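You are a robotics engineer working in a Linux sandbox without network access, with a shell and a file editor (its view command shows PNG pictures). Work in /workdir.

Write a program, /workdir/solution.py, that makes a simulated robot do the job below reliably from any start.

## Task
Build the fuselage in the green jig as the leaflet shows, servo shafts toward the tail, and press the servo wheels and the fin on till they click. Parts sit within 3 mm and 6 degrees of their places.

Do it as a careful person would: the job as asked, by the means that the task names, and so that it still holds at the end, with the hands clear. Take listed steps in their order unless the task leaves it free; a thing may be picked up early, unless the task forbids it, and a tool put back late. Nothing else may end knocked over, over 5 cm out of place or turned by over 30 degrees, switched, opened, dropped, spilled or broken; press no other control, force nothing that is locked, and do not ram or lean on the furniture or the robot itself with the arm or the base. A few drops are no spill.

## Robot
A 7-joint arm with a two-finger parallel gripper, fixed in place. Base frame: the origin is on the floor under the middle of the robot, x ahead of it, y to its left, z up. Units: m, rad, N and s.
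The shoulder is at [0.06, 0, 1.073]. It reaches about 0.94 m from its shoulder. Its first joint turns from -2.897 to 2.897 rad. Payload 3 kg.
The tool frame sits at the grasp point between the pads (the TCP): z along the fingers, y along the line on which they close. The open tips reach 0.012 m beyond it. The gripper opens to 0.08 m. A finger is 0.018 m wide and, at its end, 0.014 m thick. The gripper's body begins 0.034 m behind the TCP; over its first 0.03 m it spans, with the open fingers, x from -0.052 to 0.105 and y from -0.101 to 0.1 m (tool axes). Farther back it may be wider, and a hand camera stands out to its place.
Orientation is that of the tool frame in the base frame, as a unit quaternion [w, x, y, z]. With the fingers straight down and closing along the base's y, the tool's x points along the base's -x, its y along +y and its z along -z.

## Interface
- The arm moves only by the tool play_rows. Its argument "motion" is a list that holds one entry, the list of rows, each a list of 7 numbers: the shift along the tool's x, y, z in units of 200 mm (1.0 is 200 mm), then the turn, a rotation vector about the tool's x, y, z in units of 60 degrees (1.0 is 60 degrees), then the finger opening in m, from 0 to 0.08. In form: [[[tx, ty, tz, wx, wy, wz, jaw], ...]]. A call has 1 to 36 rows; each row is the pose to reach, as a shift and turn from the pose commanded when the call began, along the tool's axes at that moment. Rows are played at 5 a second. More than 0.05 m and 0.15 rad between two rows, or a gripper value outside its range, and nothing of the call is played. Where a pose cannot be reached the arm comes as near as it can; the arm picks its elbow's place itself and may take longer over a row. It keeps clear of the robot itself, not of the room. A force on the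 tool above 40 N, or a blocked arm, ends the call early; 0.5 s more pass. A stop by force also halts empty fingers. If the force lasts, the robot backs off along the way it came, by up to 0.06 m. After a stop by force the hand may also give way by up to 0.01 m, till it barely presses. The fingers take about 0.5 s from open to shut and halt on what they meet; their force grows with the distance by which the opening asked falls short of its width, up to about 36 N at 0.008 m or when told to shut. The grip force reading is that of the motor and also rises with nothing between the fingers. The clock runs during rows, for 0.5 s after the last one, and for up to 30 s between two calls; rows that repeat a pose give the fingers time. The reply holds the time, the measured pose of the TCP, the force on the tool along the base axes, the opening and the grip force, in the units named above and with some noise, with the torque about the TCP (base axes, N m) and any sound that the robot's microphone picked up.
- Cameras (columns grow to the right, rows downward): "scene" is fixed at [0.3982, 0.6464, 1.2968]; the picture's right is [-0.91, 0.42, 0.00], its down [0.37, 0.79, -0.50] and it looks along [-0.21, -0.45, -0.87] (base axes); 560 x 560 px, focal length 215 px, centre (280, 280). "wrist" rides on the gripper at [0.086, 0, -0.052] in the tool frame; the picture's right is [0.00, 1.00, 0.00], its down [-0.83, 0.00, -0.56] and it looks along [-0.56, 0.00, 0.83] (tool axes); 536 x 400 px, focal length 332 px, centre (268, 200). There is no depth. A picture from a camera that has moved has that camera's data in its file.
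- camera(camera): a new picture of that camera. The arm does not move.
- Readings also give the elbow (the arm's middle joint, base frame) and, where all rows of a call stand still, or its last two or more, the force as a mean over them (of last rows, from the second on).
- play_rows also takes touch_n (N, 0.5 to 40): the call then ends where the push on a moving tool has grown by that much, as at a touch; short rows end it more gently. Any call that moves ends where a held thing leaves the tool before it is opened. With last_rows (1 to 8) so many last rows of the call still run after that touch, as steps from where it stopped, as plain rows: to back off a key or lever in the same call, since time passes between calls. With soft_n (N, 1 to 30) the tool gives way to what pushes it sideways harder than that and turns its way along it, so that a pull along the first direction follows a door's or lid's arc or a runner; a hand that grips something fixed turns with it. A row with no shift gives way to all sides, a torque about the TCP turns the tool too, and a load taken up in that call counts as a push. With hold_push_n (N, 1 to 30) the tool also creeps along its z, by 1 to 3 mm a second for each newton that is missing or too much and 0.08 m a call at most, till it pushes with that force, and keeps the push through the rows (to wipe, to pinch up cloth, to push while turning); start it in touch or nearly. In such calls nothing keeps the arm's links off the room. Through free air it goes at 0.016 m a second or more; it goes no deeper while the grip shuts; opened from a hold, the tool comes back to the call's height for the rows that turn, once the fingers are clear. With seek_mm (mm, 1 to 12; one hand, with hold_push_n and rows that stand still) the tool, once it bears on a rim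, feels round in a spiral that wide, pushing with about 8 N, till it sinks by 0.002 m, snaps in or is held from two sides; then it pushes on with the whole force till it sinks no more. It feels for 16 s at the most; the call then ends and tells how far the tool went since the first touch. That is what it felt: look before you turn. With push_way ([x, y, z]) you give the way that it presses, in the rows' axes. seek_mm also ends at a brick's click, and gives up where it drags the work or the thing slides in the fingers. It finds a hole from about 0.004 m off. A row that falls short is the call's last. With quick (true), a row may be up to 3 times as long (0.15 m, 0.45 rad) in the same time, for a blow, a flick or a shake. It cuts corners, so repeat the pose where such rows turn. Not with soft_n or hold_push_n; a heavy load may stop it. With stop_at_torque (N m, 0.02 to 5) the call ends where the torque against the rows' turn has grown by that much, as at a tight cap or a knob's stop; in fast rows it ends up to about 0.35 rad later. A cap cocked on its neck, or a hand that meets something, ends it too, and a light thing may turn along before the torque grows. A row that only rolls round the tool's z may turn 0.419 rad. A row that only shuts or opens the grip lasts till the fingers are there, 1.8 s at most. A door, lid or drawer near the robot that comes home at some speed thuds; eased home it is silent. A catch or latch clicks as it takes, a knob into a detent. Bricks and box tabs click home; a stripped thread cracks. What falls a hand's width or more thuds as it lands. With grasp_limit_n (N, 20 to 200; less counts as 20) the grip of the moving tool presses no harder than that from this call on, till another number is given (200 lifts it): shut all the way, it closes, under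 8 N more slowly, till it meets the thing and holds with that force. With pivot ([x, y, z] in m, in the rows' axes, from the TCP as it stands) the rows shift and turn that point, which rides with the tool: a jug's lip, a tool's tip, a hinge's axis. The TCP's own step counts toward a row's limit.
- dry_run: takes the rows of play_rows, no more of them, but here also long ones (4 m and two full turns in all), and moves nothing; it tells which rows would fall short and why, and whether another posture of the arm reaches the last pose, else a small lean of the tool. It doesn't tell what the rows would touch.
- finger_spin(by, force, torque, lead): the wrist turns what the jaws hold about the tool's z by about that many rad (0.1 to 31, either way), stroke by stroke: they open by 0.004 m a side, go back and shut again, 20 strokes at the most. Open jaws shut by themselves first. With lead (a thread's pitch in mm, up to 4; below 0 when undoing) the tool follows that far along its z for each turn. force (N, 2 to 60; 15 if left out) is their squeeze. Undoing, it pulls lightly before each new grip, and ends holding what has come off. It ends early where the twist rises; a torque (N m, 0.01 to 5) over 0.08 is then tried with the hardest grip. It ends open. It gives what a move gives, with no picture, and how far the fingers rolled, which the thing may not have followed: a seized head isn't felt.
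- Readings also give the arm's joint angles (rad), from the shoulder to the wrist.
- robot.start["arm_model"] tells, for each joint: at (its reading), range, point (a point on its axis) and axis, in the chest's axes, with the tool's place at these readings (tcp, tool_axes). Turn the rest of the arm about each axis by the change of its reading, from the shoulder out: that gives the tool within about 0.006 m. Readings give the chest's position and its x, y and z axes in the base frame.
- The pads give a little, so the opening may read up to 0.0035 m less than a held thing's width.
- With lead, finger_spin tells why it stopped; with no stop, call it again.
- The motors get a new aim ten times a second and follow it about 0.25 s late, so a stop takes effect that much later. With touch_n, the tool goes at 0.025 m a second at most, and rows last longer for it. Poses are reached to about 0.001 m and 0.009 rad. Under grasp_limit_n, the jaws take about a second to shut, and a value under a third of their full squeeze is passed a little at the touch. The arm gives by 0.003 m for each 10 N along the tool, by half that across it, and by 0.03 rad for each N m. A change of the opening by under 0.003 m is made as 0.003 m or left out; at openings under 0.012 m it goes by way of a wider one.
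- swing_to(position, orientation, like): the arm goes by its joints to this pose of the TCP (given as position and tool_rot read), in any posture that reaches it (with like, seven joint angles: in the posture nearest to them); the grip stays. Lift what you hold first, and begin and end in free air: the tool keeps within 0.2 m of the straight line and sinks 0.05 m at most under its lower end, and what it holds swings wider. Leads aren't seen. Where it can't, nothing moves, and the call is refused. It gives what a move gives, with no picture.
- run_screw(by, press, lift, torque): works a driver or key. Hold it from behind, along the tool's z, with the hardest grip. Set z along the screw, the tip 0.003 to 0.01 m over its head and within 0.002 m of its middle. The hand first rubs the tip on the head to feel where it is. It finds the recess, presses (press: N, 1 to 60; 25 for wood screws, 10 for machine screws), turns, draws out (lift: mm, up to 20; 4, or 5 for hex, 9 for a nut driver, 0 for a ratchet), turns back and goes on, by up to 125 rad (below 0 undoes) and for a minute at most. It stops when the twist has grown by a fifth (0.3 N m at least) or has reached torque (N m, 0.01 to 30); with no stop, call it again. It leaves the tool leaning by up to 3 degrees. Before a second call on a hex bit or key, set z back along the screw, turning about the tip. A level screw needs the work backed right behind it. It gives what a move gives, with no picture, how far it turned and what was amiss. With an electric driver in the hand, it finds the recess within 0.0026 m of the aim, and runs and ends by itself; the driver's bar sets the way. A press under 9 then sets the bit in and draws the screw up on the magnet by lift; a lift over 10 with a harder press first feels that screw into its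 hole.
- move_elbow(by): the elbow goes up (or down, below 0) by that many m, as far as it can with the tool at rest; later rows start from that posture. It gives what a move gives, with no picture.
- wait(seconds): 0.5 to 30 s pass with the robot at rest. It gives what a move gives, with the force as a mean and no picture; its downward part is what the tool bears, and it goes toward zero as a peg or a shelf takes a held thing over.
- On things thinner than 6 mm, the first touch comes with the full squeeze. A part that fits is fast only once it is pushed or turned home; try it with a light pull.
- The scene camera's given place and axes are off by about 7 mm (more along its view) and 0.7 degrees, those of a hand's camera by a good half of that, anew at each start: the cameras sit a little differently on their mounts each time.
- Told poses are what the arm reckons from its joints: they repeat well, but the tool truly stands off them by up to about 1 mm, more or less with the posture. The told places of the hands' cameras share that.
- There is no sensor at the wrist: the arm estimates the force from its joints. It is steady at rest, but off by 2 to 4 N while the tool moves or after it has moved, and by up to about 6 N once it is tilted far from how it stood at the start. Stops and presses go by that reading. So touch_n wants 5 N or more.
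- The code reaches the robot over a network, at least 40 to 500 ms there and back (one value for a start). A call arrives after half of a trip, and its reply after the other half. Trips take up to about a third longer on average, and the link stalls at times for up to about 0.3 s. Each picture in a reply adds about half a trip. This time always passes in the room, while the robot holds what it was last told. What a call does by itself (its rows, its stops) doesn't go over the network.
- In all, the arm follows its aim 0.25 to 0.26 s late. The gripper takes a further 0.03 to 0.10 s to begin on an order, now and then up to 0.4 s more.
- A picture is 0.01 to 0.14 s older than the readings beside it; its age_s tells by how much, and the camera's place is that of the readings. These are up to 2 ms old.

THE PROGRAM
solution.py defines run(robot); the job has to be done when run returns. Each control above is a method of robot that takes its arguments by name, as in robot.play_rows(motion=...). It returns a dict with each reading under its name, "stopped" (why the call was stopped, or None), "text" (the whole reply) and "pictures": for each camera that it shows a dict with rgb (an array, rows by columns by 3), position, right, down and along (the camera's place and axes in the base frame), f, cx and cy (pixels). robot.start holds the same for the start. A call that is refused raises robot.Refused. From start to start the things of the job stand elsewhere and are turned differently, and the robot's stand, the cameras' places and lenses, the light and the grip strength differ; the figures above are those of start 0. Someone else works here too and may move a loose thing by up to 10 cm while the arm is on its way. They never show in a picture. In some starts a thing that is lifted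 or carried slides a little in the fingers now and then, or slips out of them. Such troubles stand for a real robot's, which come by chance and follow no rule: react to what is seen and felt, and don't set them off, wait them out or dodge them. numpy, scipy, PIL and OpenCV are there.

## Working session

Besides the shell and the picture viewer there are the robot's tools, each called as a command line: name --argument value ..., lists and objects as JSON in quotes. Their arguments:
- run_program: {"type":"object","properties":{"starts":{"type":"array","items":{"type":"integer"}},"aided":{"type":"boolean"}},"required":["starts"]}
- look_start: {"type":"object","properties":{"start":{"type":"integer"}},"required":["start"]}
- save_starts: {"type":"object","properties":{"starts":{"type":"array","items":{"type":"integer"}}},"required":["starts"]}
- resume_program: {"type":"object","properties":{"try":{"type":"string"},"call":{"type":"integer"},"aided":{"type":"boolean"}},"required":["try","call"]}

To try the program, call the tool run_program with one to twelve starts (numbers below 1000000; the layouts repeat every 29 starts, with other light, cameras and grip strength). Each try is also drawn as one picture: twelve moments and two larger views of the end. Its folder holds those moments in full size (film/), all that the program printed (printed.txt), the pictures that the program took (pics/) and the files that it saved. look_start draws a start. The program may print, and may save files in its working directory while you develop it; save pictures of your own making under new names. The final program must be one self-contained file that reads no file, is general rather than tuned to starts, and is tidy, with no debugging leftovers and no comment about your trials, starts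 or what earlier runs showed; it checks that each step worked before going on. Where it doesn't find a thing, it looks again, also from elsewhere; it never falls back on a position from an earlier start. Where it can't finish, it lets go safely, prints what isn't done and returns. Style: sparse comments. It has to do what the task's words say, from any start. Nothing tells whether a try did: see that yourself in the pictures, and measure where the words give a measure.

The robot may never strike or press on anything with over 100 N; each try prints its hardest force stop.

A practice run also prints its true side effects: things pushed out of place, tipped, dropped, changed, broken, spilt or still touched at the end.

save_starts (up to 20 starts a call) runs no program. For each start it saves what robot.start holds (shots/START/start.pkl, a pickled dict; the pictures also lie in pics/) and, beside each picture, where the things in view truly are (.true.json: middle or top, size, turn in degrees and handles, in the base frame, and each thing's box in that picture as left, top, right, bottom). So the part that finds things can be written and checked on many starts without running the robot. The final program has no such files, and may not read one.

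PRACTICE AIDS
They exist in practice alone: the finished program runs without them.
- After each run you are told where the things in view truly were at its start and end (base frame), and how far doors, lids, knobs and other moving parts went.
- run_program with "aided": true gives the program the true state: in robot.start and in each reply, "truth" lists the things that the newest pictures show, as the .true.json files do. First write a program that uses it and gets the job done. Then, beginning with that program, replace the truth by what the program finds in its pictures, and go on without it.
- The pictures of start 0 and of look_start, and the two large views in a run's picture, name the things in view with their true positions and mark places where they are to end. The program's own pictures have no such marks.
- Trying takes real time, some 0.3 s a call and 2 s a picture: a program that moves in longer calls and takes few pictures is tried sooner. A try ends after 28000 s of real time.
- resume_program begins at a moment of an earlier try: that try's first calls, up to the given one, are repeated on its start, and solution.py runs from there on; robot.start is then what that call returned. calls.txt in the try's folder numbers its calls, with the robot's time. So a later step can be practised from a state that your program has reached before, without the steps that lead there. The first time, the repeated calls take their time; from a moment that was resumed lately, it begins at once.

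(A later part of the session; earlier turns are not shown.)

```bash
cd /workdir; cat src/a_geometry.py src/e_arm.py
```

```text
"""Builds the model fuselage in its jig.

Lengths are in mm. Poses are 4x4 matrices, mostly in the jig's frame: x from the
nose slot to the tail, y toward the rack of formers, z up from the table.
"""
import itertools
import math

import cv2
import numpy as np
from scipy.optimize import least_squares
from scipy.spatial import cKDTree
from scipy.spatial.transform import Rotation

EX, EY, EZ = np.eye(3)
DEG = math.pi / 180


# ---------------------------------------------------------------- poses

def unit(v):
    v = np.asarray(v, float)
    return v / np.maximum(np.linalg.norm(v, axis=-1, keepdims=True), 1e-12)


def rotation(vector):
    return cv2.Rodrigues(np.asarray(vector, float))[0]


def rotvec(matrix):
    return Rotation.from_matrix(matrix[:3, :3]).as_rotvec()


def pose(position=(0, 0, 0), axes=np.eye(3)):
    T = np.eye(4)
    T[:3, :3] = axes
    T[:3, 3] = position
    return T


def shift(x=0.0, y=0.0, z=0.0):
    return pose((x, y, z))


def turn(axis, degrees):
    return pose(axes=rotation(np.asarray(axis) * degrees * DEG))


def inv(T):
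    return pose(-T[:3, :3].T @ T[:3, 3], T[:3, :3].T)


def apply(T, points):
    return np.asarray(points, float) @ T[:3, :3].T + T[:3, 3]


def nudged(T, step):
    """T moved by a shift and a rotation vector along its own axes."""
    return T @ pose(step[:3], rotation(step[3:]))


def difference(A, B):
    """The step that takes A to B."""
    D = inv(A) @ B
    return np.r_[D[:3, 3], rotvec(D)]


def apart(A, B):
    d = difference(A, B)
    return np.linalg.norm(d[:3]), np.linalg.norm(d[3:]) / DEG


def heading(T):
    return math.atan2(T[1, 0], T[0, 0]) / DEG


def stiffness(mm, degrees):
    """Information matrix of a pose that is known this well."""
    sigma = np.r_[np.broadcast_to(mm, 3), np.broadcast_to(degrees, 3) * DEG]
    return np.diag(1 / sigma ** 2)


def adjoint(T):
    """Turns a step along the axes of T into the same step in the frame that T is given in."""
    R = T[:3, :3]
    return np.block([[R, np.cross(T[:3, 3], R.T).T], [np.zeros((3, 3)), R]])


def place_all(poses, points):
    """The points under each of many poses."""
    poses = np.asarray(poses)
    return points @ poses[:, :3, :3].transpose(0, 2, 1) + poses[:, None, :3, 3]


# ---------------------------------------------------------------- solids

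PRISM_AXES = {'x': np.array([EY, EZ, EX]).T, 'y': np.array([EX, EZ, EY]).T, 'z': np.eye(3)}


def rect(u0, u1, v0, v1):
    return [(u0, v0), (u1, v0), (u1, v1), (u0, v1)]


def octagon(u0, u1, v0, v1, cut):
    return [(u0 + cut, v0), (u1 - cut, v0), (u1, v0 + cut), (u1, v1 - cut),
            (u1 - cut, v1), (u0 + cut, v1), (u0, v1 - cut), (u0, v0 + cut)]


def circle(u, v, radius, n=20):
    a = np.arange(n) * 2 * math.pi / n
    return np.c_[u + radius * np.cos(a), v + radius * np.sin(a)]


def mirrored(half):
    return list(half) + [(-u, v) for u, v in reversed(half)]


class Prism:
    """An outline with holes, drawn out along one axis; its edges may be rounded."""

    def __init__(self, paint, axis, lo, hi, outline, holes=(), radius=0.0, faint_foot=False):
        self.paint, self.lo, self.hi, self.radius, self.faint_foot = paint, lo, hi, radius, faint_foot
        self.side_paint = 'burnt' if paint in ('wood', 'ply') else paint
        self.axes = PRISM_AXES[axis]
        rings = []
        for k, ring in enumerate([outline, *holes]):
            ring = np.array(ring, float)
            after = np.roll(ring, -1, 0)
            area = (ring[:, 0] * after[:, 1] - ring[:, 1] * after[:, 0]).sum()
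            rings.append(ring if (area > 0) == (k == 0) else ring[::-1])
        self.rings, self.a = rings, np.vstack(rings)
        self.b = np.vstack([np.roll(r, -1, 0) for r in rings])
        self.normal = unit(self.b - self.a) @ np.array([[0, -1], [1, 0]])
        before = np.vstack([np.roll(r, 1, 0) for r in rings])
        self.normal_before = unit(self.a - before) @ np.array([[0, -1], [1, 0]])
        self.low = np.r_[self.a.min(0), lo]
        self.high = np.r_[self.a.max(0), hi]
        self.corners = np.array(list(itertools.product(*zip(self.low, self.high)))) @ self.axes.T

    def lift(self, uv, w):
        return np.c_[uv, np.broadcast_to(w, len(uv))] @ self.axes.T

    def edges(self):
        """Per edge: both ends and the normals of the two faces that meet there."""
        a0, a1 = self.lift(self.a, self.lo), self.lift(self.a, self.hi)
        b0, b1 = self.lift(self.b, self.lo), self.lift(self.b, self.hi)
        side, cap = self.lift(self.normal, 0), self.lift(0 * self.a, 1)
        return np.stack([np.vstack([a0, a1, a0]), np.vstack([b0, b1, a1]), np.vstack([side] * 3),
                         np.vstack([-cap, cap, self.lift(self.normal_before, 0)])], 1)

    def covers(self, uv):
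        a, b = self.a[None], self.b[None]
        u, v = uv[:, None, 0], uv[:, None, 1]
        spans = (a[..., 1] > v) != (b[..., 1] > v)
        slope = (b[..., 0] - a[..., 0]) / (b[..., 1] - a[..., 1] + 1e-12)
        return (spans & (u < a[..., 0] + (v - a[..., 1]) * slope)).sum(1) % 2 == 1

    def contains(self, points):
        p = points @ self.axes
        inside = ((p > self.low) & (p < self.high)).all(1)
        inside[inside] = self.covers(p[inside, :2])
        return inside

    def surface(self, gap):
        """Points and normals all over the faces."""
        def spaced(lo, hi):
            n = max(1, round((hi - lo) / gap))
            return lo + (np.arange(n) + 0.5) / n * (hi - lo)

        grid = np.array(list(itertools.product(*map(spaced, self.low[:2], self.high[:2]))))
        grid = grid[self.covers(grid)]
        points = [self.lift(grid, self.lo), self.lift(grid, self.hi)]
        normals = [self.lift(0 * grid, -1), self.lift(0 * grid, 1)]
        for a, b, n in zip(self.a, self.b, self.normal):
            length = np.linalg.norm(b - a)
            s, w = (m.ravel() for m in np.meshgrid(spaced(0, length), spaced(self.lo, self.hi)))
            points.append(self.lift(a + s[:, None] * (b - a) / length, w))
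            normals.append(self.lift(np.tile(n, (len(s), 1)), 0))
        return np.vstack(points), np.vstack(normals)

    def hides(self, points, eye, slack):
        """Which points lie more than slack behind the solid, seen from the eye."""
        p, e = points @ self.axes, eye @ self.axes
        ray = e - p
        first = (slack + self.radius) / np.linalg.norm(ray, axis=1)
        hidden = np.zeros(len(p), bool)
        if not self.lo <= e[2] <= self.hi:
            t = (np.clip(e[2], self.lo, self.hi) - p[:, 2]) / (ray[:, 2] + 1e-12)
            hidden = (t > first) & (t < 1)
            hidden[hidden] = self.covers(p[hidden, :2] + t[hidden, None] * ray[hidden, :2])
        front = ((e[:2] - self.a) * self.normal).sum(1) > 0
        a, n, along = self.a[front], self.normal[front], (self.b - self.a)[front]
        t = ((a * n).sum(1) - p[:, :2] @ n.T) / (ray[:, :2] @ n.T + 1e-12)
        w = p[:, 2:] + t * ray[:, 2:]
        s = (p[:, :2] @ along.T + t * (ray[:, :2] @ along.T) - (a * along).sum(1)) / (along ** 2).sum(1)
        crossing = (t > first[:, None]) & (t < 1) & (w > self.lo) & (w < self.hi) & (s >= 0) & (s <= 1)
        return hidden | crossing.any(1)


def box(paint, x0, x1, y0, y1, z0, z1, radius=0.0):
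    return Prism(paint, 'z', z0, z1, rect(x0, x1, y0, y1), radius=radius)


def post(paint, x, y, radius, z0, z1, n=20):
    return Prism(paint, 'z', z0, z1, circle(x, y, radius, n))


class Shape:
    """A rigid set of prisms, with sample points on its edges and faces."""

    def __init__(self, prisms, gap=2.0):
        self.prisms = prisms
        owner = np.concatenate([[k] * 3 * len(p.a) for k, p in enumerate(prisms)])
        edges = np.vstack([p.edges() for p in prisms])
        length = np.linalg.norm(edges[:, 1] - edges[:, 0], axis=1)
        count = np.maximum(1, np.round(length / gap)).astype(int)
        self.edge = np.repeat(np.arange(len(edges)), count)
        self.part_way = np.concatenate([(np.arange(n) + 0.5) / n for n in count])
        a, b, self.n1, self.n2 = edges[self.edge].transpose(1, 0, 2)
        self.points = a + self.part_way[:, None] * (b - a)
        self.tangent = unit(b - a)
        self.length = length[self.edge]
        faint = np.concatenate([np.repeat([p.faint_foot, False, False], len(p.a)) for p in prisms])
        self.share = (length / count / gap * np.where(faint, 0.15, 1))[self.edge]
        self.radius = np.array([p.radius for p in prisms])[owner[self.edge]]
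        self.paint = np.array([p.paint for p in prisms])[owner[self.edge]]
        self.bend = (self.n1 * self.n2).sum(1)
        self.corners = edges[:, 0]
        self.low, self.high = self.corners.min(0), self.corners.max(0)
        self.middle = (self.low + self.high) / 2
        faces = [p.surface(gap * 1.25) for p in prisms]
        skin, normal = (np.vstack(column) for column in zip(*faces))
        paint = np.concatenate([np.where(f[1] @ p.axes[:, 2], p.paint, p.side_paint) for p, f in zip(prisms, faces)])
        bare = ~self.contains(skin + 0.1 * normal)
        self.skin, self.skin_normal, self.skin_paint = skin[bare], normal[bare], paint[bare]
        self.cloud = np.vstack([self.skin, self.points[self.bend < 0.9]])

    def contains(self, points):
        return np.any([p.contains(points) for p in self.prisms], 0)


# ---------------------------------------------------------------- the arm

class Trouble(Exception):
    """A step did not work; the caller looks again and retries."""


class Kinematics:
    """The arm's joints, for choosing poses that it reaches with ease."""

    def __init__(self, start):
        model = start['arm_model']
        chest = pose(np.array(start['chest position']) * 1000, np.array(start['chest axes']).T)
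        self.rest = np.array(model['at'])
        self.limits = np.array(model['range']).T
        self.point = apply(chest, np.array(model['point']) * 1000)
        self.axis = unit(np.array(model['axis']) @ chest[:3, :3].T)
        self.tool = chest @ pose(np.array(model['tcp']) * 1000, np.array(model['tool_axes']).T)

    def forward(self, q):
        """Tool poses and Jacobians (m, rad) for rows of joint angles."""
        R, p = np.tile(np.eye(3), (len(q), 1, 1)), np.zeros((len(q), 3))
        axes, points = [], []
        for axis, point, angle in zip(self.axis, self.point, (q - self.rest).T):
            axes.append(R @ axis)
            points.append(R @ point + p)
            R = R @ Rotation.from_rotvec(angle[:, None] * axis).as_matrix()
            p = points[-1] - R @ point
        T = np.tile(np.eye(4), (len(q), 1, 1))
        T[:, :3, :3], T[:, :3, 3] = R @ self.tool[:3, :3], R @ self.tool[:3, 3] + p
        axes, levers = np.stack(axes, 1), T[:, None, :3, 3] - np.stack(points, 1)
        return T, np.concatenate([np.cross(axes, levers / 1000), axes], 2).transpose(0, 2, 1)

    def solve(self, goals):
        """Elbow-up joint angles for each pose, and how strained they are (inf: out of reach)."""
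        goals = np.array(goals)
        wrist = goals[:, :3, 3] - 200 * goals[:, :3, 2] - self.point[0]
        q = np.tile([0, 0.3, 0, 1.9, 0, 0.9, 0], (len(goals), 1))
        q[:, 0] = np.arctan2(wrist[:, 1], wrist[:, 0])
        middle = self.limits[:, 6].mean()
        roll = q[:, 0] - np.arctan2(-goals[:, 0, 1], goals[:, 1, 1])
        q[:, 6] = (roll - middle + math.pi) % (2 * math.pi) - math.pi + middle
        for step in range(24):
            T, J = self.forward(q)
            twist = Rotation.from_matrix(goals[:, :3, :3] @ T[:, :3, :3].transpose(0, 2, 1)).as_rotvec()
            error = np.c_[(goals[:, :3, 3] - T[:, :3, 3]) / 1000, twist]
            inverse = J.transpose(0, 2, 1) @ np.linalg.inv(J @ J.transpose(0, 2, 1) + 3e-4 * np.eye(6))
            ease = -q * np.array([0, 0, 0.5, 0, 0.15, 0, 0]) * (step < 18)
            change = ease + (inverse @ (error[..., None] - J @ ease[..., None]))[..., 0]
            q += change / np.maximum(1, np.abs(change).max(1, keepdims=True) / 0.5)
            q[:, 3] = np.maximum(q[:, 3], 0.55)
        room = np.minimum(q - self.limits[0], self.limits[1] - q).min(1)
        strain = (4 * np.maximum(0.3 - room, 0) + 2 * np.maximum(1.0 - q[:, 3], 0)
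                  + 2 * np.maximum(0.3 - q[:, 5], 0) + 0.5 * np.maximum(np.abs(q[:, 4]) - 0.7, 0))
        reached = (np.abs(error[:, :3]).max(1) < 0.001) & (np.abs(twist).max(1) < 0.004) & (room > 0.05)
        return q, np.where(reached, strain, np.inf)


class Arm:
    """The robot's controls, in mm and with poses in the base frame."""

    def __init__(self, robot):
        self.robot = robot
        self.kinematics = Kinematics(robot.start)
        self.snaps = 0
        self.read(robot.start)
        self.jaw = min(self.width, 80.0)

    def read(self, reply):
        w, x, y, z = reply['tool_rot']
        self.pose = pose(np.array(reply['position']) * 1000, Rotation.from_quat([x, y, z, w]).as_matrix())
        self.joints = np.array(reply['joint angles'])
        self.force = np.array(reply['wrist_force'])
        self.width = reply['width'] * 1000
        self.stopped = reply['stopped']
        self.snaps += any(word in str(reply.get('heard')) for word in ('snap', 'click'))

    def rows(self, poses):
        steps = [difference(self.pose, T) for T in poses]
        return [[*map(float, s[:3] / 200), *map(float, s[3:] / (60 * DEG)), self.jaw / 1000] for s in steps]

    def play(self, poses, **options):
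        self.read(self.robot.play_rows(motion=[self.rows(poses)], **options))

    def reaches(self, poses):
        picks = np.unique(np.linspace(0, len(poses) - 1, 30).round().astype(int))
        try:
            return 'would fall short' not in self.robot.dry_run(motion=[self.rows([poses[i] for i in picks])])['text']
        except self.robot.Refused:
            return False

    def follow(self, path, pace=40, **options):
        """Moves through the poses, with up to pace mm a row. Tells whether nothing stopped it."""
        path = list(path)
        while path:
            rows, here = [], self.pose
            while path and len(rows) < 34 and apart(self.pose, here)[1] < 140:
                step = difference(here, path[0])
                n = math.ceil(max(np.linalg.norm(step[:3]) / pace, np.linalg.norm(step[3:]) / min(0.13, pace / 200), 1e-6))
                here = nudged(here, step / n)
                rows.append(here)
                if n == 1:
                    path.pop(0)
            self.play(rows + rows[-1:] * (not options), **options)
            if self.stopped:
                return False
        return True

    def set_jaw(self, mm, **options):
        self.jaw = float(np.clip(mm, 0, 80))
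        self.play([self.pose] * 3, **options)

    def rest(self, seconds=0.5):
        self.read(self.robot.wait(seconds=seconds))

    def swing(self, goal, joints):
        x, y, z, w = map(float, Rotation.from_matrix(goal[:3, :3]).as_quat())
        self.read(self.robot.swing_to(position=list(map(float, goal[:3, 3] / 1000)), orientation=[w, x, y, z],
                                      like=list(map(float, joints))))

    def picture(self, camera='wrist'):
        return self.robot.camera(camera=camera)['pictures'][camera]


def camera_pose(picture):
    axes = np.array([picture['right'], picture['down'], picture['along']]).T
    return pose(np.array(picture['position']) * 1000, Rotation.from_matrix(axes).as_matrix())


# ---------------------------------------------------------------- the hand

DOWN = pose(axes=np.diag([1.0, -1.0, -1.0]))
TIP = 12.0


def finger(sign):
    pad = rect(0, 14, -9, 10.5)
    shank = [(9, -9), (14, -9), (26, -25), (26, -37), (13, -37), (13, -20)]
    return Shape([Prism('hand', 'x', -9.5, 9.5, np.multiply(pad, (sign, 1))),
                  Prism('hand', 'x', -10.5, 10.5, np.multiply(shank, (sign, 1)))], 8)


FINGERS = {sign: finger(sign) for sign in (-1, 1)}
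PALM = Shape([box('hand', -24, 24, -102, 102, -70, -35), box('hand', -33, 33, -103, 103, -105, -70),
              box('hand', -53, -24, -19, 19, -75, -43), box('hand', 72, 100, -17, 17, -85, -44),
              box('hand', 24, 111, -17, 17, -100, -57), post('hand', 0, 0, 55, -140, -105, 10),
              post('hand', 0, 0, 95, -260, -140, 12)], 9)
FINGER_SKIN = Shape([box('hand', -9, 9, 0, 14, -9, TIP), box('hand', -10, 10, 6, 20, -17, -9),
                     box('hand', -10.5, 10.5, 10, 26, -35, -17)], 3).cloud


def finger_points(jaw):
    one = FINGER_SKIN + (0, jaw / 2, 0)
    return np.vstack([one, one * (1, -1, 1)])


class Room:
    """Heights of all that stands on the table, for keeping the hand clear of it."""
    corner, cells = np.array([-300, -330]), (1080, 860)

    def __init__(self, clouds):
        points = np.vstack(clouds)
        heights = np.zeros(self.cells, np.float32)
        np.maximum.at(heights, self.index(points), points[:, 2].astype(np.float32))
        self.widened = {0: heights}

    def index(self, points):
        cell = np.clip((points[..., :2] - self.corner + 0.5).astype(int), 0, np.subtract(self.cells, 1))
        return cell[..., 0], cell[..., 1]

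    def height(self, points, margin):
        if margin not in self.widened:
            self.widened[margin] = cv2.dilate(self.widened[0], np.ones((2 * margin + 1,) * 2, np.uint8))
        return self.widened[margin][self.index(points)]

    def gap(self, poses, points, margin, floor=0):
        """Per pose: how far the points stay above all that is within the margin of them."""
        placed = place_all(poses, points)
        return (placed[..., 2] - np.maximum(self.height(placed, margin), floor)).min(1)

    def hidden(self, points, eyes):
        """Per eye: the share of the points that lie behind something."""
        sight = points[:, None, None] + np.linspace(0.04, 0.8, 70)[:, None] * (eyes[:, None] - points[:, None, None])
        return (sight[..., 2] < self.height(sight, 2)).any(2).mean(0)
```

```bash
cd /workdir; cat src/b_models.py src/f_parts.py src/d_jig.py
```

```text
# ---------------------------------------------------------------- the kit

SLOTS = (0, 90, 180, 270)
DOWEL_HOLES = (-28, 28)


def jig():
    slots = [rect(x - 2.9, x + 2.9, -20, 20) for x in SLOTS]
    return [Prism('green', 'z', 0, 16, rect(-30, 500, -52, 52), slots),
            *[box('floor', x + 4, x + 86, -28.5, 28.5, 16, 19) for x in SLOTS[:3]],
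            Prism('black', 'z', 19, 28, rect(7, 83, -18, 18), [rect(13.2, 76.8, -11.8, 11.8)]),
            Prism('black', 'z', 19, 28, rect(115, 155, -15, 15), [rect(121.2, 148.8, -8.8, 8.8)]),
            Prism('green', 'x', 402, 418, mirrored([(20, 16), (20, 47), (7.4, 47), (5.4, 44), (5.4, 38)])),
            box('green', 453, 477, -12, 12, 16, 38, 0.8)]


def racks():
    def block(*size):
        return box('rack', *size, 0.8)

    def cradle(x0, x1, y, wide, gap, top, floor):
        outline = mirrored([(wide, 4), (wide, top), (gap, top), (gap, floor)])
        return Prism('rack', 'x', x0, x1, np.add(outline, (y, 0)))

    solids = [block(-65, 370, 87, 123, 0, 4), block(380, 440, -135, -65, 0, 4), block(535, 665, -185, 150, 0, 4)]
    for x in (-15, 97, 209, 321):
        solids += [block(x - 38, x + 38, 95, 103.1, 4, 14), block(x - 38, x + 38, 106.9, 115, 4, 14)]
    for x in (35, 205):
        solids += [block(x - 8, x + 8, -215, -78, 0, 4), cradle(x - 8, x + 8, -98, 14, 6, 26, 20)]
        solids += [cradle(x - 8, x + 8, y, 13, 2, 20, 6) for y in (-198, -153)]
    solids += [cradle(x, x + 8, y, 11, 3.4, 20, 16) for x in (380, 432) for y in (-120, -80)]
    solids += [block(x - 4, x + 4, -220, -150, 0, 12) for x in (365, 455)]
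    solids += [block(x - 3, x + 3, -10, 50, 4, 14) for x in (582, 618)]
    for x in (570, 632):
        solids += [Prism('rack', 'z', 4, 12, rect(x - 17, x + 17, -173.5, -150.5),
                         [rect(x - 12.2, x + 12.2, -168.7, -155.3)]),
                   post('rack', x, -112, 6, 4, 12, 16), post('rack', x, -112, 1.6, 12, 16, 8)]
    return solids


def former(height, paint='wood', cut=(), holes=()):
    half = [(18, 0), (18, 12), (39, 12), (39, 37), (34.5, 37), (32.8, 33), (32.8, 24), (29.2, 24),
            (29.2, height - 5), (26.7, height), *cut]
    return [Prism(paint, 'x', -1.5, 1.5, mirrored(half), holes)]


def formers():
    return [former(55, 'ply', holes=[circle(0, 40, 7)]), former(75, holes=[octagon(-19, 19, 29, 64, 5)]),
            former(75, cut=[(20, 75), (20, 51), (16, 47), (7.5, 47), (5.3, 43), (5.3, 34)]),
            former(49, cut=[(7.5, 49), (5.3, 45), (5.3, 34)])]


def battery():
    return [box('yellow', -31, 31, -11, 11, -16, 16, 2.5)]


def receiver():
    return [box('grey', -13, 13, -8, 8, -21, 21, 1.8)]


def side():
    bottom = [(x + u, v) for x in (-135, -45, 45, 135)
              for u, v in ((-3.3, 0), (-1.8, 4), (-1.8, 12), (1.8, 12), (1.8, 4), (3.3, 0))]
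    top = [(146, 0), (146, 36), (130, 50), (102.3, 50), (100.3, 47), (100.3, 43), (79.7, 43), (79.7, 47),
           (77.7, 50), (62, 50), (50, 66), (-41, 66), (-51, 45), (-146, 45), (-146, 0)]
    holes = [octagon(-28, 28, 14, 40, 8), octagon(62, 118, 12, 32, 7), *[circle(x, 56, 3.5, 10) for x in DOWEL_HOLES]]
    return [Prism('wood', 'y', -1.5, 1.5, bottom + top, holes)]


def boom():
    return [box('black', -163, 163, -5, 5, -5, 5, 0.5), box('floor', 109, 161, -12, 12, 5, 8),
            *[box('ply', x, x + 5, -9.5, 9.5, -8, 9) for x in (-67, -58)],
            *[post('white', x, 0, 2.5, 8, 20.5, 14) for x in (120, 150)]]


def servo_plate():
    outline = mirrored([(10, -36.5), (10, -28.7), (26, -28.7), (26, 28.7), (10, 28.7), (10, 36.5)])
    return [Prism('ply', 'z', -1.5, 1.5, outline, [rect(-11.9, 11.9, y - 6.4, y + 6.4) for y in (-17, 17)])]


def servo():
    return [box('blue', -11.4, 11.4, -5.9, 5.9, -16, 8, 0.7), box('blue', -16, -11.4, -5.9, 5.9, 0, 2, 0.3),
            box('blue', 11.4, 16, -5.9, 5.9, 0, 2, 0.3), post('blue', 5.5, 0, 5.6, 8, 12, 16),
            post('white', 5.5, 0, 2.2, 12, 15.4, 14)]


def wheel():
    return [Prism('white', 'z', 5.5, 9, circle(0, 0, 10.55, 28), faint_foot=True), post('white', 0, 0, 4.2, 0, 5.5, 14)]


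def dowel():
    tips = [Prism('dowel', 'y', *sorted((sign * a, sign * b)), circle(0, 0, radius, 8), radius=0.3)
            for sign in (-1, 1) for a, b, radius in ((45.5, 48, 2.6), (48, 50, 1.9))]
    return [Prism('dowel', 'y', -45.5, 45.5, circle(0, 0, 3, 14)), *tips]


def hatch():
    canopy = [(-35, 3), (35, 3), (35, 23), (3, 23), (-16, 16.5), (-35, 4.5)]
    return [box('red', -42.5, 42.5, -32.5, 32.5, 0, 3, 0.4), Prism('navy', 'y', -17, 17, canopy, radius=1.5),
            box('floor', -36, 36, -28, 28, -5, 0)]


def tailplane():
    half = [(-29, 12), (-8, 86), (20, 86), (29, 80)]
    outline = half + [(x, -y) for x, y in reversed(half)]
    return [Prism('red', 'z', -2, 2, outline, [circle(x, 0, 2.9, 14) for x in (-15, 15)])]


def fin():
    return [Prism('white', 'z', 0, 11, octagon(-24, 24, -7, 7, 3)),
            Prism('red', 'y', -2, 2, [(-23.2, 11), (29.5, 11), (31.5, 76.5), (25.8, 82), (8.2, 82)])]


FIXTURES = Shape(jig() + racks(), 2.5)
TABLE = Shape([box('table', -212, 697, -255, 455, -20, 0)], 40)
LEAFLET = Shape([box('paper', -210, 210, 0, 3, 3, 300)], 6)
LEAFLET_LEAN = turn(EX, -29)


# ---------------------------------------------------------------- the parts and their places

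PAD = np.array(list(itertools.product(np.linspace(-8.4, 8.4, 13), [0], np.linspace(-8.4, 10.4, 20))))
HALF_TURN = turn(EZ, 180)
FORMERS = ('firewall', 'window former', 'forked former', 'low former')
BOXY = ('battery', 'receiver', 'boom', 'servo')
SEARCH_ORDER = (*FORMERS, 'dowel', 'tailplane', 'fin', 'hatch', 'battery', 'servo', 'side', 'boom', 'servo plate',
                'receiver', 'servo wheel')
RESTS_ON = {'side': FORMERS, 'boom': ('low former',), 'servo plate': ('side',), 'servo': ('servo plate',),
            'servo wheel': ('servo',), 'dowel': ('side',), 'tailplane': ('boom',), 'fin': ('boom',)}


class Grip:
    """A way to hold a part: the tool's pose in the part's frame, and the width between the pads."""

    def __init__(self, tool, width, cost):
        self.tool, self.width, self.cost = tool, width, cost


def out_of_sight(shape, tool):
    """The share of a held shape that lies behind the fingers, where the hand's camera misses it."""
    x, _, z = apply(inv(tool), shape.cloud[::20]).T
    return (x + 2.1 * z < -24).mean()


def grips(shape, across, width, spots, backs=(0,), pitches=range(-60, 61, 10), cost=0.0):
    """Grips that shut across an axis, aimed at the spots and drawn back from them; much contact is cheap."""
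    axes = pose(axes=np.array([np.cross(across, -EZ), across, -EZ]).T)
    tools = np.array([shift(*spot) @ axes @ turn(EY, pitch) @ shift(z=-back)
                      for spot in spots for pitch in pitches for back in backs])
    touching = [shape.contains(place_all(tools, PAD + side * (width / 2 - 0.7) * EY).reshape(-1, 3)) for side in (-1, 1)]
    areas = (touching[0] & touching[1]).reshape(len(tools), -1).sum(1) * 1.39
    wider = shape.contains(place_all(tools, finger_points(width + 1)[::2]).reshape(-1, 3)).reshape(len(tools), -1).any(1)
    areas[wider] = 0
    levers = np.linalg.norm(tools[:, :3, 3] - shape.middle, axis=1)
    return [Grip(tool @ flip, width, cost + 0.6 * math.log(1 + 100 / area) + lever / 80 + out_of_sight(shape, tool @ flip))
            for tool, area, lever in zip(tools, areas, levers) if area > 10 for flip in (np.eye(4), HALF_TURN)]


class Part:
    """One piece of the kit. It goes home along a straight line of the given length."""

    def __init__(self, name, shape, holds, goal, travel, twins=(), home=None, clicks=False, axis=None, faces=()):
        self.name, self.shape, self.grips, self.goal, self.travel = name, shape, holds, goal, travel
        self.twins = [np.eye(4), *twins]
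        self.home, self.clicks, self.axis = home, clicks, axis
        self.faces = [np.eye(4), *faces]
        self.rests_on = RESTS_ON.get(name, ())
        self.size = (shape.high - shape.low).max()
        self.pose, self.prior, self.placed, self.clicked = None, None, False, False
        self.doubted = np.zeros(3)

    def cloud(self, T=None):
        return apply(self.pose if T is None else T, self.shape.cloud)

    def marks(self, T):
        return self.cloud(T)[::len(self.shape.cloud) // 16]

    def way(self, grip):
        """The direction in which it goes home. A dowel goes sideways, held by its end and under the camera."""
        if self.axis != 1:
            return -EZ
        way = -np.sign(grip.tool[1, 3]) * EY
        return way if abs(grip.tool[1, 3]) > 42 and way @ grip.tool[:3, 0] > 0 and way @ grip.tool[:3, 2] > -0.1 else None

    def tidy(self, T):
        """Of the poses that look the same as T, the one that is turned most like the goal."""
        if self.axis is not None:
            axis = T[:3, self.axis]
            x = unit(np.cross(axis, EZ) + 0.03 * np.cross(axis, np.cross(EX, axis)) * (self.axis == 2))
            T = pose(T[:3, 3], np.array([x, axis, np.cross(x, axis)] if self.axis == 1 else [x, np.cross(axis, x), axis]).T)
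        return max((T @ twin for twin in self.twins), key=lambda other: np.trace(other) + 3 * other[2, 2])

    def error(self):
        """How far the part is from its goal, in mm and degrees."""
        distance = np.linalg.norm(apply(self.pose, self.shape.middle) - apply(self.goal, self.shape.middle))
        if self.axis is None:
            return distance, apart(self.goal, self.pose)[1]
        return distance, math.acos(min(self.pose[self.axis, self.axis], 1)) / DEG

    def within(self, mm, degrees):
        return self.pose is not None and (np.array(self.error()) < (mm, degrees)).all()


def kit():
    """The parts in the leaflet's order."""
    all_round = range(-180, 180, 10)
    on_side, on_end = [turn(EX, 90), turn(EX, -90)], [turn(EY, 90), turn(EY, -90)]
    parts = []
    for name, shape, goal in (('battery', Shape(battery()), shift(45, 0, 35)),
                              ('receiver', Shape(receiver(), 1.5), shift(135, 0, 40))):
        holds = [grip for k in (0, 1) for grip in grips(shape, np.eye(3)[k], 2 * shape.high[k], [(0, 0, 0)],
                                                        range(0, 19, 3), all_round, shape.high[k] / 100)]
        parts.append(Part(name, shape, holds, goal, 9, [HALF_TURN, turn(EX, 180), turn(EY, 180)], faces=on_side + on_end))
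    for name, prisms, x, rack in zip(FORMERS, formers(), SLOTS, (97, 321, -15, 209)):
        shape = Shape(prisms)
        top = shape.high[2]
        holds = grips(shape, EX, 3, [(0, y, z) for y in (-22, 0, 22) for z in (top - 4, top - 8, top - 14, top - 20)],
                      pitches=range(-30, 31, 10))
        holds += grips(shape, EY, 58.4, [(0, 0, top - 8)], (0, 4, 8), cost=3)
        parts.append(Part(name, shape, holds, shift(x, 0, 5), 11, [HALF_TURN], shift(rack, 105, 4) @ turn(EZ, 90)))
    shape = Shape(side())
    holds = grips(shape, EY, 3, [(x, 0, z) for x in (-20, 0, 20) for z in (52, 58)], pitches=range(-30, 31, 10))
    parts += [Part('side', shape, holds, shift(135, y, 16), 25) for y in (31, -31)]
    shape = Shape(boom())
    holds = grips(shape, EY, 10, [(x, 0, 0) for x in range(-130, 100, 15)], (0, 3, 6, 8, 10), range(-40, 41, 10))
    parts.append(Part('boom', shape, holds, shift(330, 0, 43), 18))
    shape = Shape(servo_plate(), 1.5)
    holds = grips(shape, EX, 52, [(0, y, 0) for y in (-12, 0, 12)], (4, 7, 9, 10, 11, 12), range(-30, 31, 5))
    holds += grips(shape, EY, 73, [(0, 0, 0)], (4, 7, 9, 10, 11, 12), range(-30, 31, 5), 1)
    parts.append(Part('servo plate', shape, holds, shift(225, 0, 60.5), 7,
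                      [HALF_TURN, turn(EX, 180), turn(EY, 180)]))
    shape = Shape(servo(), 1.2)
    holds = grips(shape, EX, 22.8, [(0, 0, 5)], (9.7, 11), range(-40, 41, 10))
    holds += grips(shape, EY, 11.8, [(0, 0, 3), (0, 0, -5)], (0, 5, 10, 13), all_round, 0.7)
    holds += grips(shape, EX, 32, [(0, 0, 1)], (0, 3, 6, 9), all_round, 0.7)
    parts += [Part('servo', shape, holds, shift(225, y, 62), 16, faces=on_side) for y in (17, -17)]
    shape = Shape(wheel(), 1.2)
    holds = grips(shape, EX, 21, [(0, 0, 7.2)], (4, 6, 8, 10), range(-50, 51, 10))
    holds = [Grip(turn(EZ, a) @ g.tool, g.width, g.cost) for g in holds for a in range(0, 180, 30)]
    parts += [Part('servo wheel', shape, holds, shift(230.5, y, 74), 4, [turn(EZ, a) for a in range(30, 360, 30)],
                   clicks=True, axis=2) for y in (17, -17)]
    shape = Shape(dowel())
    holds = grips(shape, EX, 6, [(0, y, 0) for y in (-46, -44, 44, 46)], (1, 3), range(-20, 21, 10))
    holds += grips(shape, EX, 6, [(0, y, 0) for y in (-30, 0, 30)], (6, 8.5), range(-20, 21, 10))
    parts += [Part('dowel', shape, holds, shift(135 + x, 0, 72), 83, [HALF_TURN], shift(410, y, 19) @ turn(EZ, 90),
                   axis=1) for x, y in zip(DOWEL_HOLES, (-80, -120))]
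    shape = Shape(hatch())
    holds = grips(shape, EY, 34, [(x, 0, 12) for x in (8, 16)], (4, 7, 10), range(-40, 41, 10))
    holds += grips(shape, EY, 65, [(0, 0, 1.5)], (6, 9, 11), range(-40, 41, 10), 1)
    parts.append(Part('hatch', shape, holds, shift(39.3, 0, 61), 5))
    shape = Shape(tailplane())
    holds = grips(shape, EX, 58, [(0, 0, 0)], (6, 8, 9.5), range(-30, 31, 10))
    parts.append(Part('tailplane', shape, holds, shift(465, 0, 53), 13, [turn(EX, 180)]))
    shape = Shape(fin())
    holds = grips(shape, EY, 4, [(x, 0, z) for x in (8, 15) for z in (53, 60)], pitches=range(-30, 31, 10))
    parts.append(Part('fin', shape, holds, shift(465, 0, 55), 9, clicks=True))
    return parts


# ---------------------------------------------------------------- finding the jig

TABLE_HEIGHT = 740.0


def spot_jig(views):
    """The jig's rough pose in the base frame and how well its colours match, from 0 to 1."""
    cell, half = 6, 170
    axis = np.arange(-half, half + 1) * cell
    ground = np.dstack([*np.meshgrid(axis, axis), np.full((len(axis),) * 2, TABLE_HEIGHT + 14)])
    tones, seen = np.zeros(ground.shape[:2] + (2,), np.float32), np.zeros(ground.shape[:2], np.float32)
    for view in views:
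        pixels = view.project(ground)
        r, g, b = sample(view.smooth, pixels).transpose(2, 0, 1)
        tone = np.dstack([(g - r) / (g + r + 25) / 0.13, (r - b) / (r + b + 25) / 0.18])
        tones += np.clip(tone, 0, 1) * view.inside(pixels)[..., None]
        seen += view.inside(pixels)
    tones /= np.maximum(seen, 1)[..., None]
    x, y = np.meshgrid(axis[half - 80:half + 81] + 235, axis[half - 80:half + 81])

    def within(x0, x1, y0, y1):
        return ((x > x0) & (x < x1) & (y > y0) & (y < y1)).astype(np.float32)

    plate, floor, board = within(-30, 500, -52, 52), within(4, 266, -28, 28), within(535, 665, -185, 150)
    green = plate - floor - 0.6 * (within(-60, 530, -80, 80) - plate + floor)
    warm = 0.6 * floor - 0.3 * (plate - floor) + 0.2 * (board - within(400, 530, 55, 200))
    best = (-1, None)
    for yaw in np.arange(0, 360, 2.5):
        spin = cv2.getRotationMatrix2D((80, 80), -yaw, 1)
        match = sum(cv2.filter2D(np.ascontiguousarray(tones[..., k]), -1, cv2.warpAffine(mask, spin, mask.shape))
                    for k, mask in enumerate((green, warm)))
        if match.max() > best[0]:
            best = match.max(), pose(ground.reshape(-1, 3)[match.argmax()]) @ turn(EZ, yaw) @ shift(-235, 0, -14)
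    return best[1], best[0] / (green.clip(0).sum() + warm.clip(0).sum())


def calibrate(shots, jig_pose, mount, hand):
    """Solves for the jig's pose and the camera's seat on the hand from (tool pose, picture) shots."""
    def views_with(step):
        back, seat = inv(nudged(jig_pose, step[:6])), nudged(mount, step[6:])
        return [back @ tool @ seat for tool, _ in shots]

    def misfits(step):
        parts = [root @ difference(seen, inv(camera)) for (seen, root), camera in zip(found, views_with(step))]
        damped = [part / (1 + part @ part / 12) ** 0.25 for part in parts]
        return np.concatenate([*damped, step * np.sqrt(np.diag(stiffness(20, 3)))[[*range(6)] * 2]])

    step = np.zeros(12)
    for reaches in ((22, 12, 6), (10, 5, 3), (4, 2.5)):
        found, scores = [], []
        for (_, picture), camera in zip(shots, views_with(step)):
            view = View(picture, camera, hand)
            fit = Fit(FIXTURES, np.eye(4), [view], prior=camera_prior(camera, reaches[0] / 2, reaches[0] / 15),
                      reaches=reaches)
            spread = np.linalg.inv(fit.information + 1e-6 * np.eye(6)) + np.linalg.inv(camera_prior(camera, 0.5, 0.08))
            found.append((inv(camera) @ fit.pose, np.linalg.cholesky(np.linalg.inv(spread)).T))
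            scores.append(fit.score)
        step = least_squares(misfits, step, x_scale=[1, 1, 1, 0.003, 0.003, 0.003] * 2).x
    return nudged(jig_pose, step[:6]), nudged(mount, step[6:]), np.median(scores)


def spot_leaflet(views):
    """The leaflet's pose, from the print in its lower cells and from the cells' frames."""
    def in_cells(spots, columns=range(5), rows=(0, 1)):
        return [(80.5 * i - 201.3 + u, 0, 88.2 * j + 11.2 + v) for i in columns for j in rows for u, v in spots]

    frame = [(u, v) for u in range(5, 80, 10) for v in (0, 88.2)] + [(u, v) for u in (0, 80.5) for v in range(5, 88, 10)]
    beside = np.clip(frame, 3, (77.5, 85.2))
    ink = (in_cells([(5, 78), (70, 80), (40, 40)], rows=[1]) + in_cells([(5, 78), (70, 80), (40, 42)], range(3), [0])
           + in_cells([(18, 50), (40, 43), (65, 33)], [3], [0]) + in_cells([(12, 38), (40, 38), (72, 38)], [4], [0]))
    blank = (in_cells([(30, 79), (10, 60), (70, 60)], rows=[1]) + in_cells([(35, 75), (10, 52), (68, 46)], range(3), [0])
             + in_cells([(8, 74), (70, 72), (25, 15)], [3], [0]) + in_cells([(20, 58), (60, 60), (35, 15)], [4], [0]))

    def matcher(dark, light, size, most, blur):
        points, signs = np.array(dark + light), np.repeat([1, -1], len(dark))
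        spots = [cv2.morphologyEx(np.log(view.smooth.min(2) + 10), cv2.MORPH_BLACKHAT, np.ones((size, size))) for view in views]
        spots = [cv2.GaussianBlur(np.minimum(spot, most), (0, 0), blur) for spot in spots]

        def match(trials):
            placed = place_all(leaning(trials), points)
            pixels = (view.project(placed) for view in views)
            return sum(sample(spot, at) * view.inside(at) for view, spot, at in zip(views, spots, pixels)) @ signs
        return match

    def leaning(trials):
        return np.array([shift(x, y) @ turn(EZ, yaw) for x, y, yaw in trials]) @ LEAFLET_LEAN

    drawings, frames = matcher(ink, blank, 31, 0.4, 4), matcher(in_cells(frame), in_cells(beside), 5, 0.12, 1)
    trials = np.array(list(itertools.product(range(40, 380, 8), range(120, 330, 6), range(-18, 19, 3))), float)
    steps = np.array(list(itertools.product(range(-4, 5), repeat=3)))
    trials = trials[drawings(trials).argmax()] + steps * (2, 2, 0.7)
    trials = trials[frames(trials).argmax()] + steps * (0.5, 0.5, 0.15)
    return leaning(trials)[frames(trials).argmax()]


def camera_prior(camera, mm, degrees):
    """How well the fixtures' pose is known when the camera's is known this well."""
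    return tool_prior(inv(camera), mm, degrees)
```

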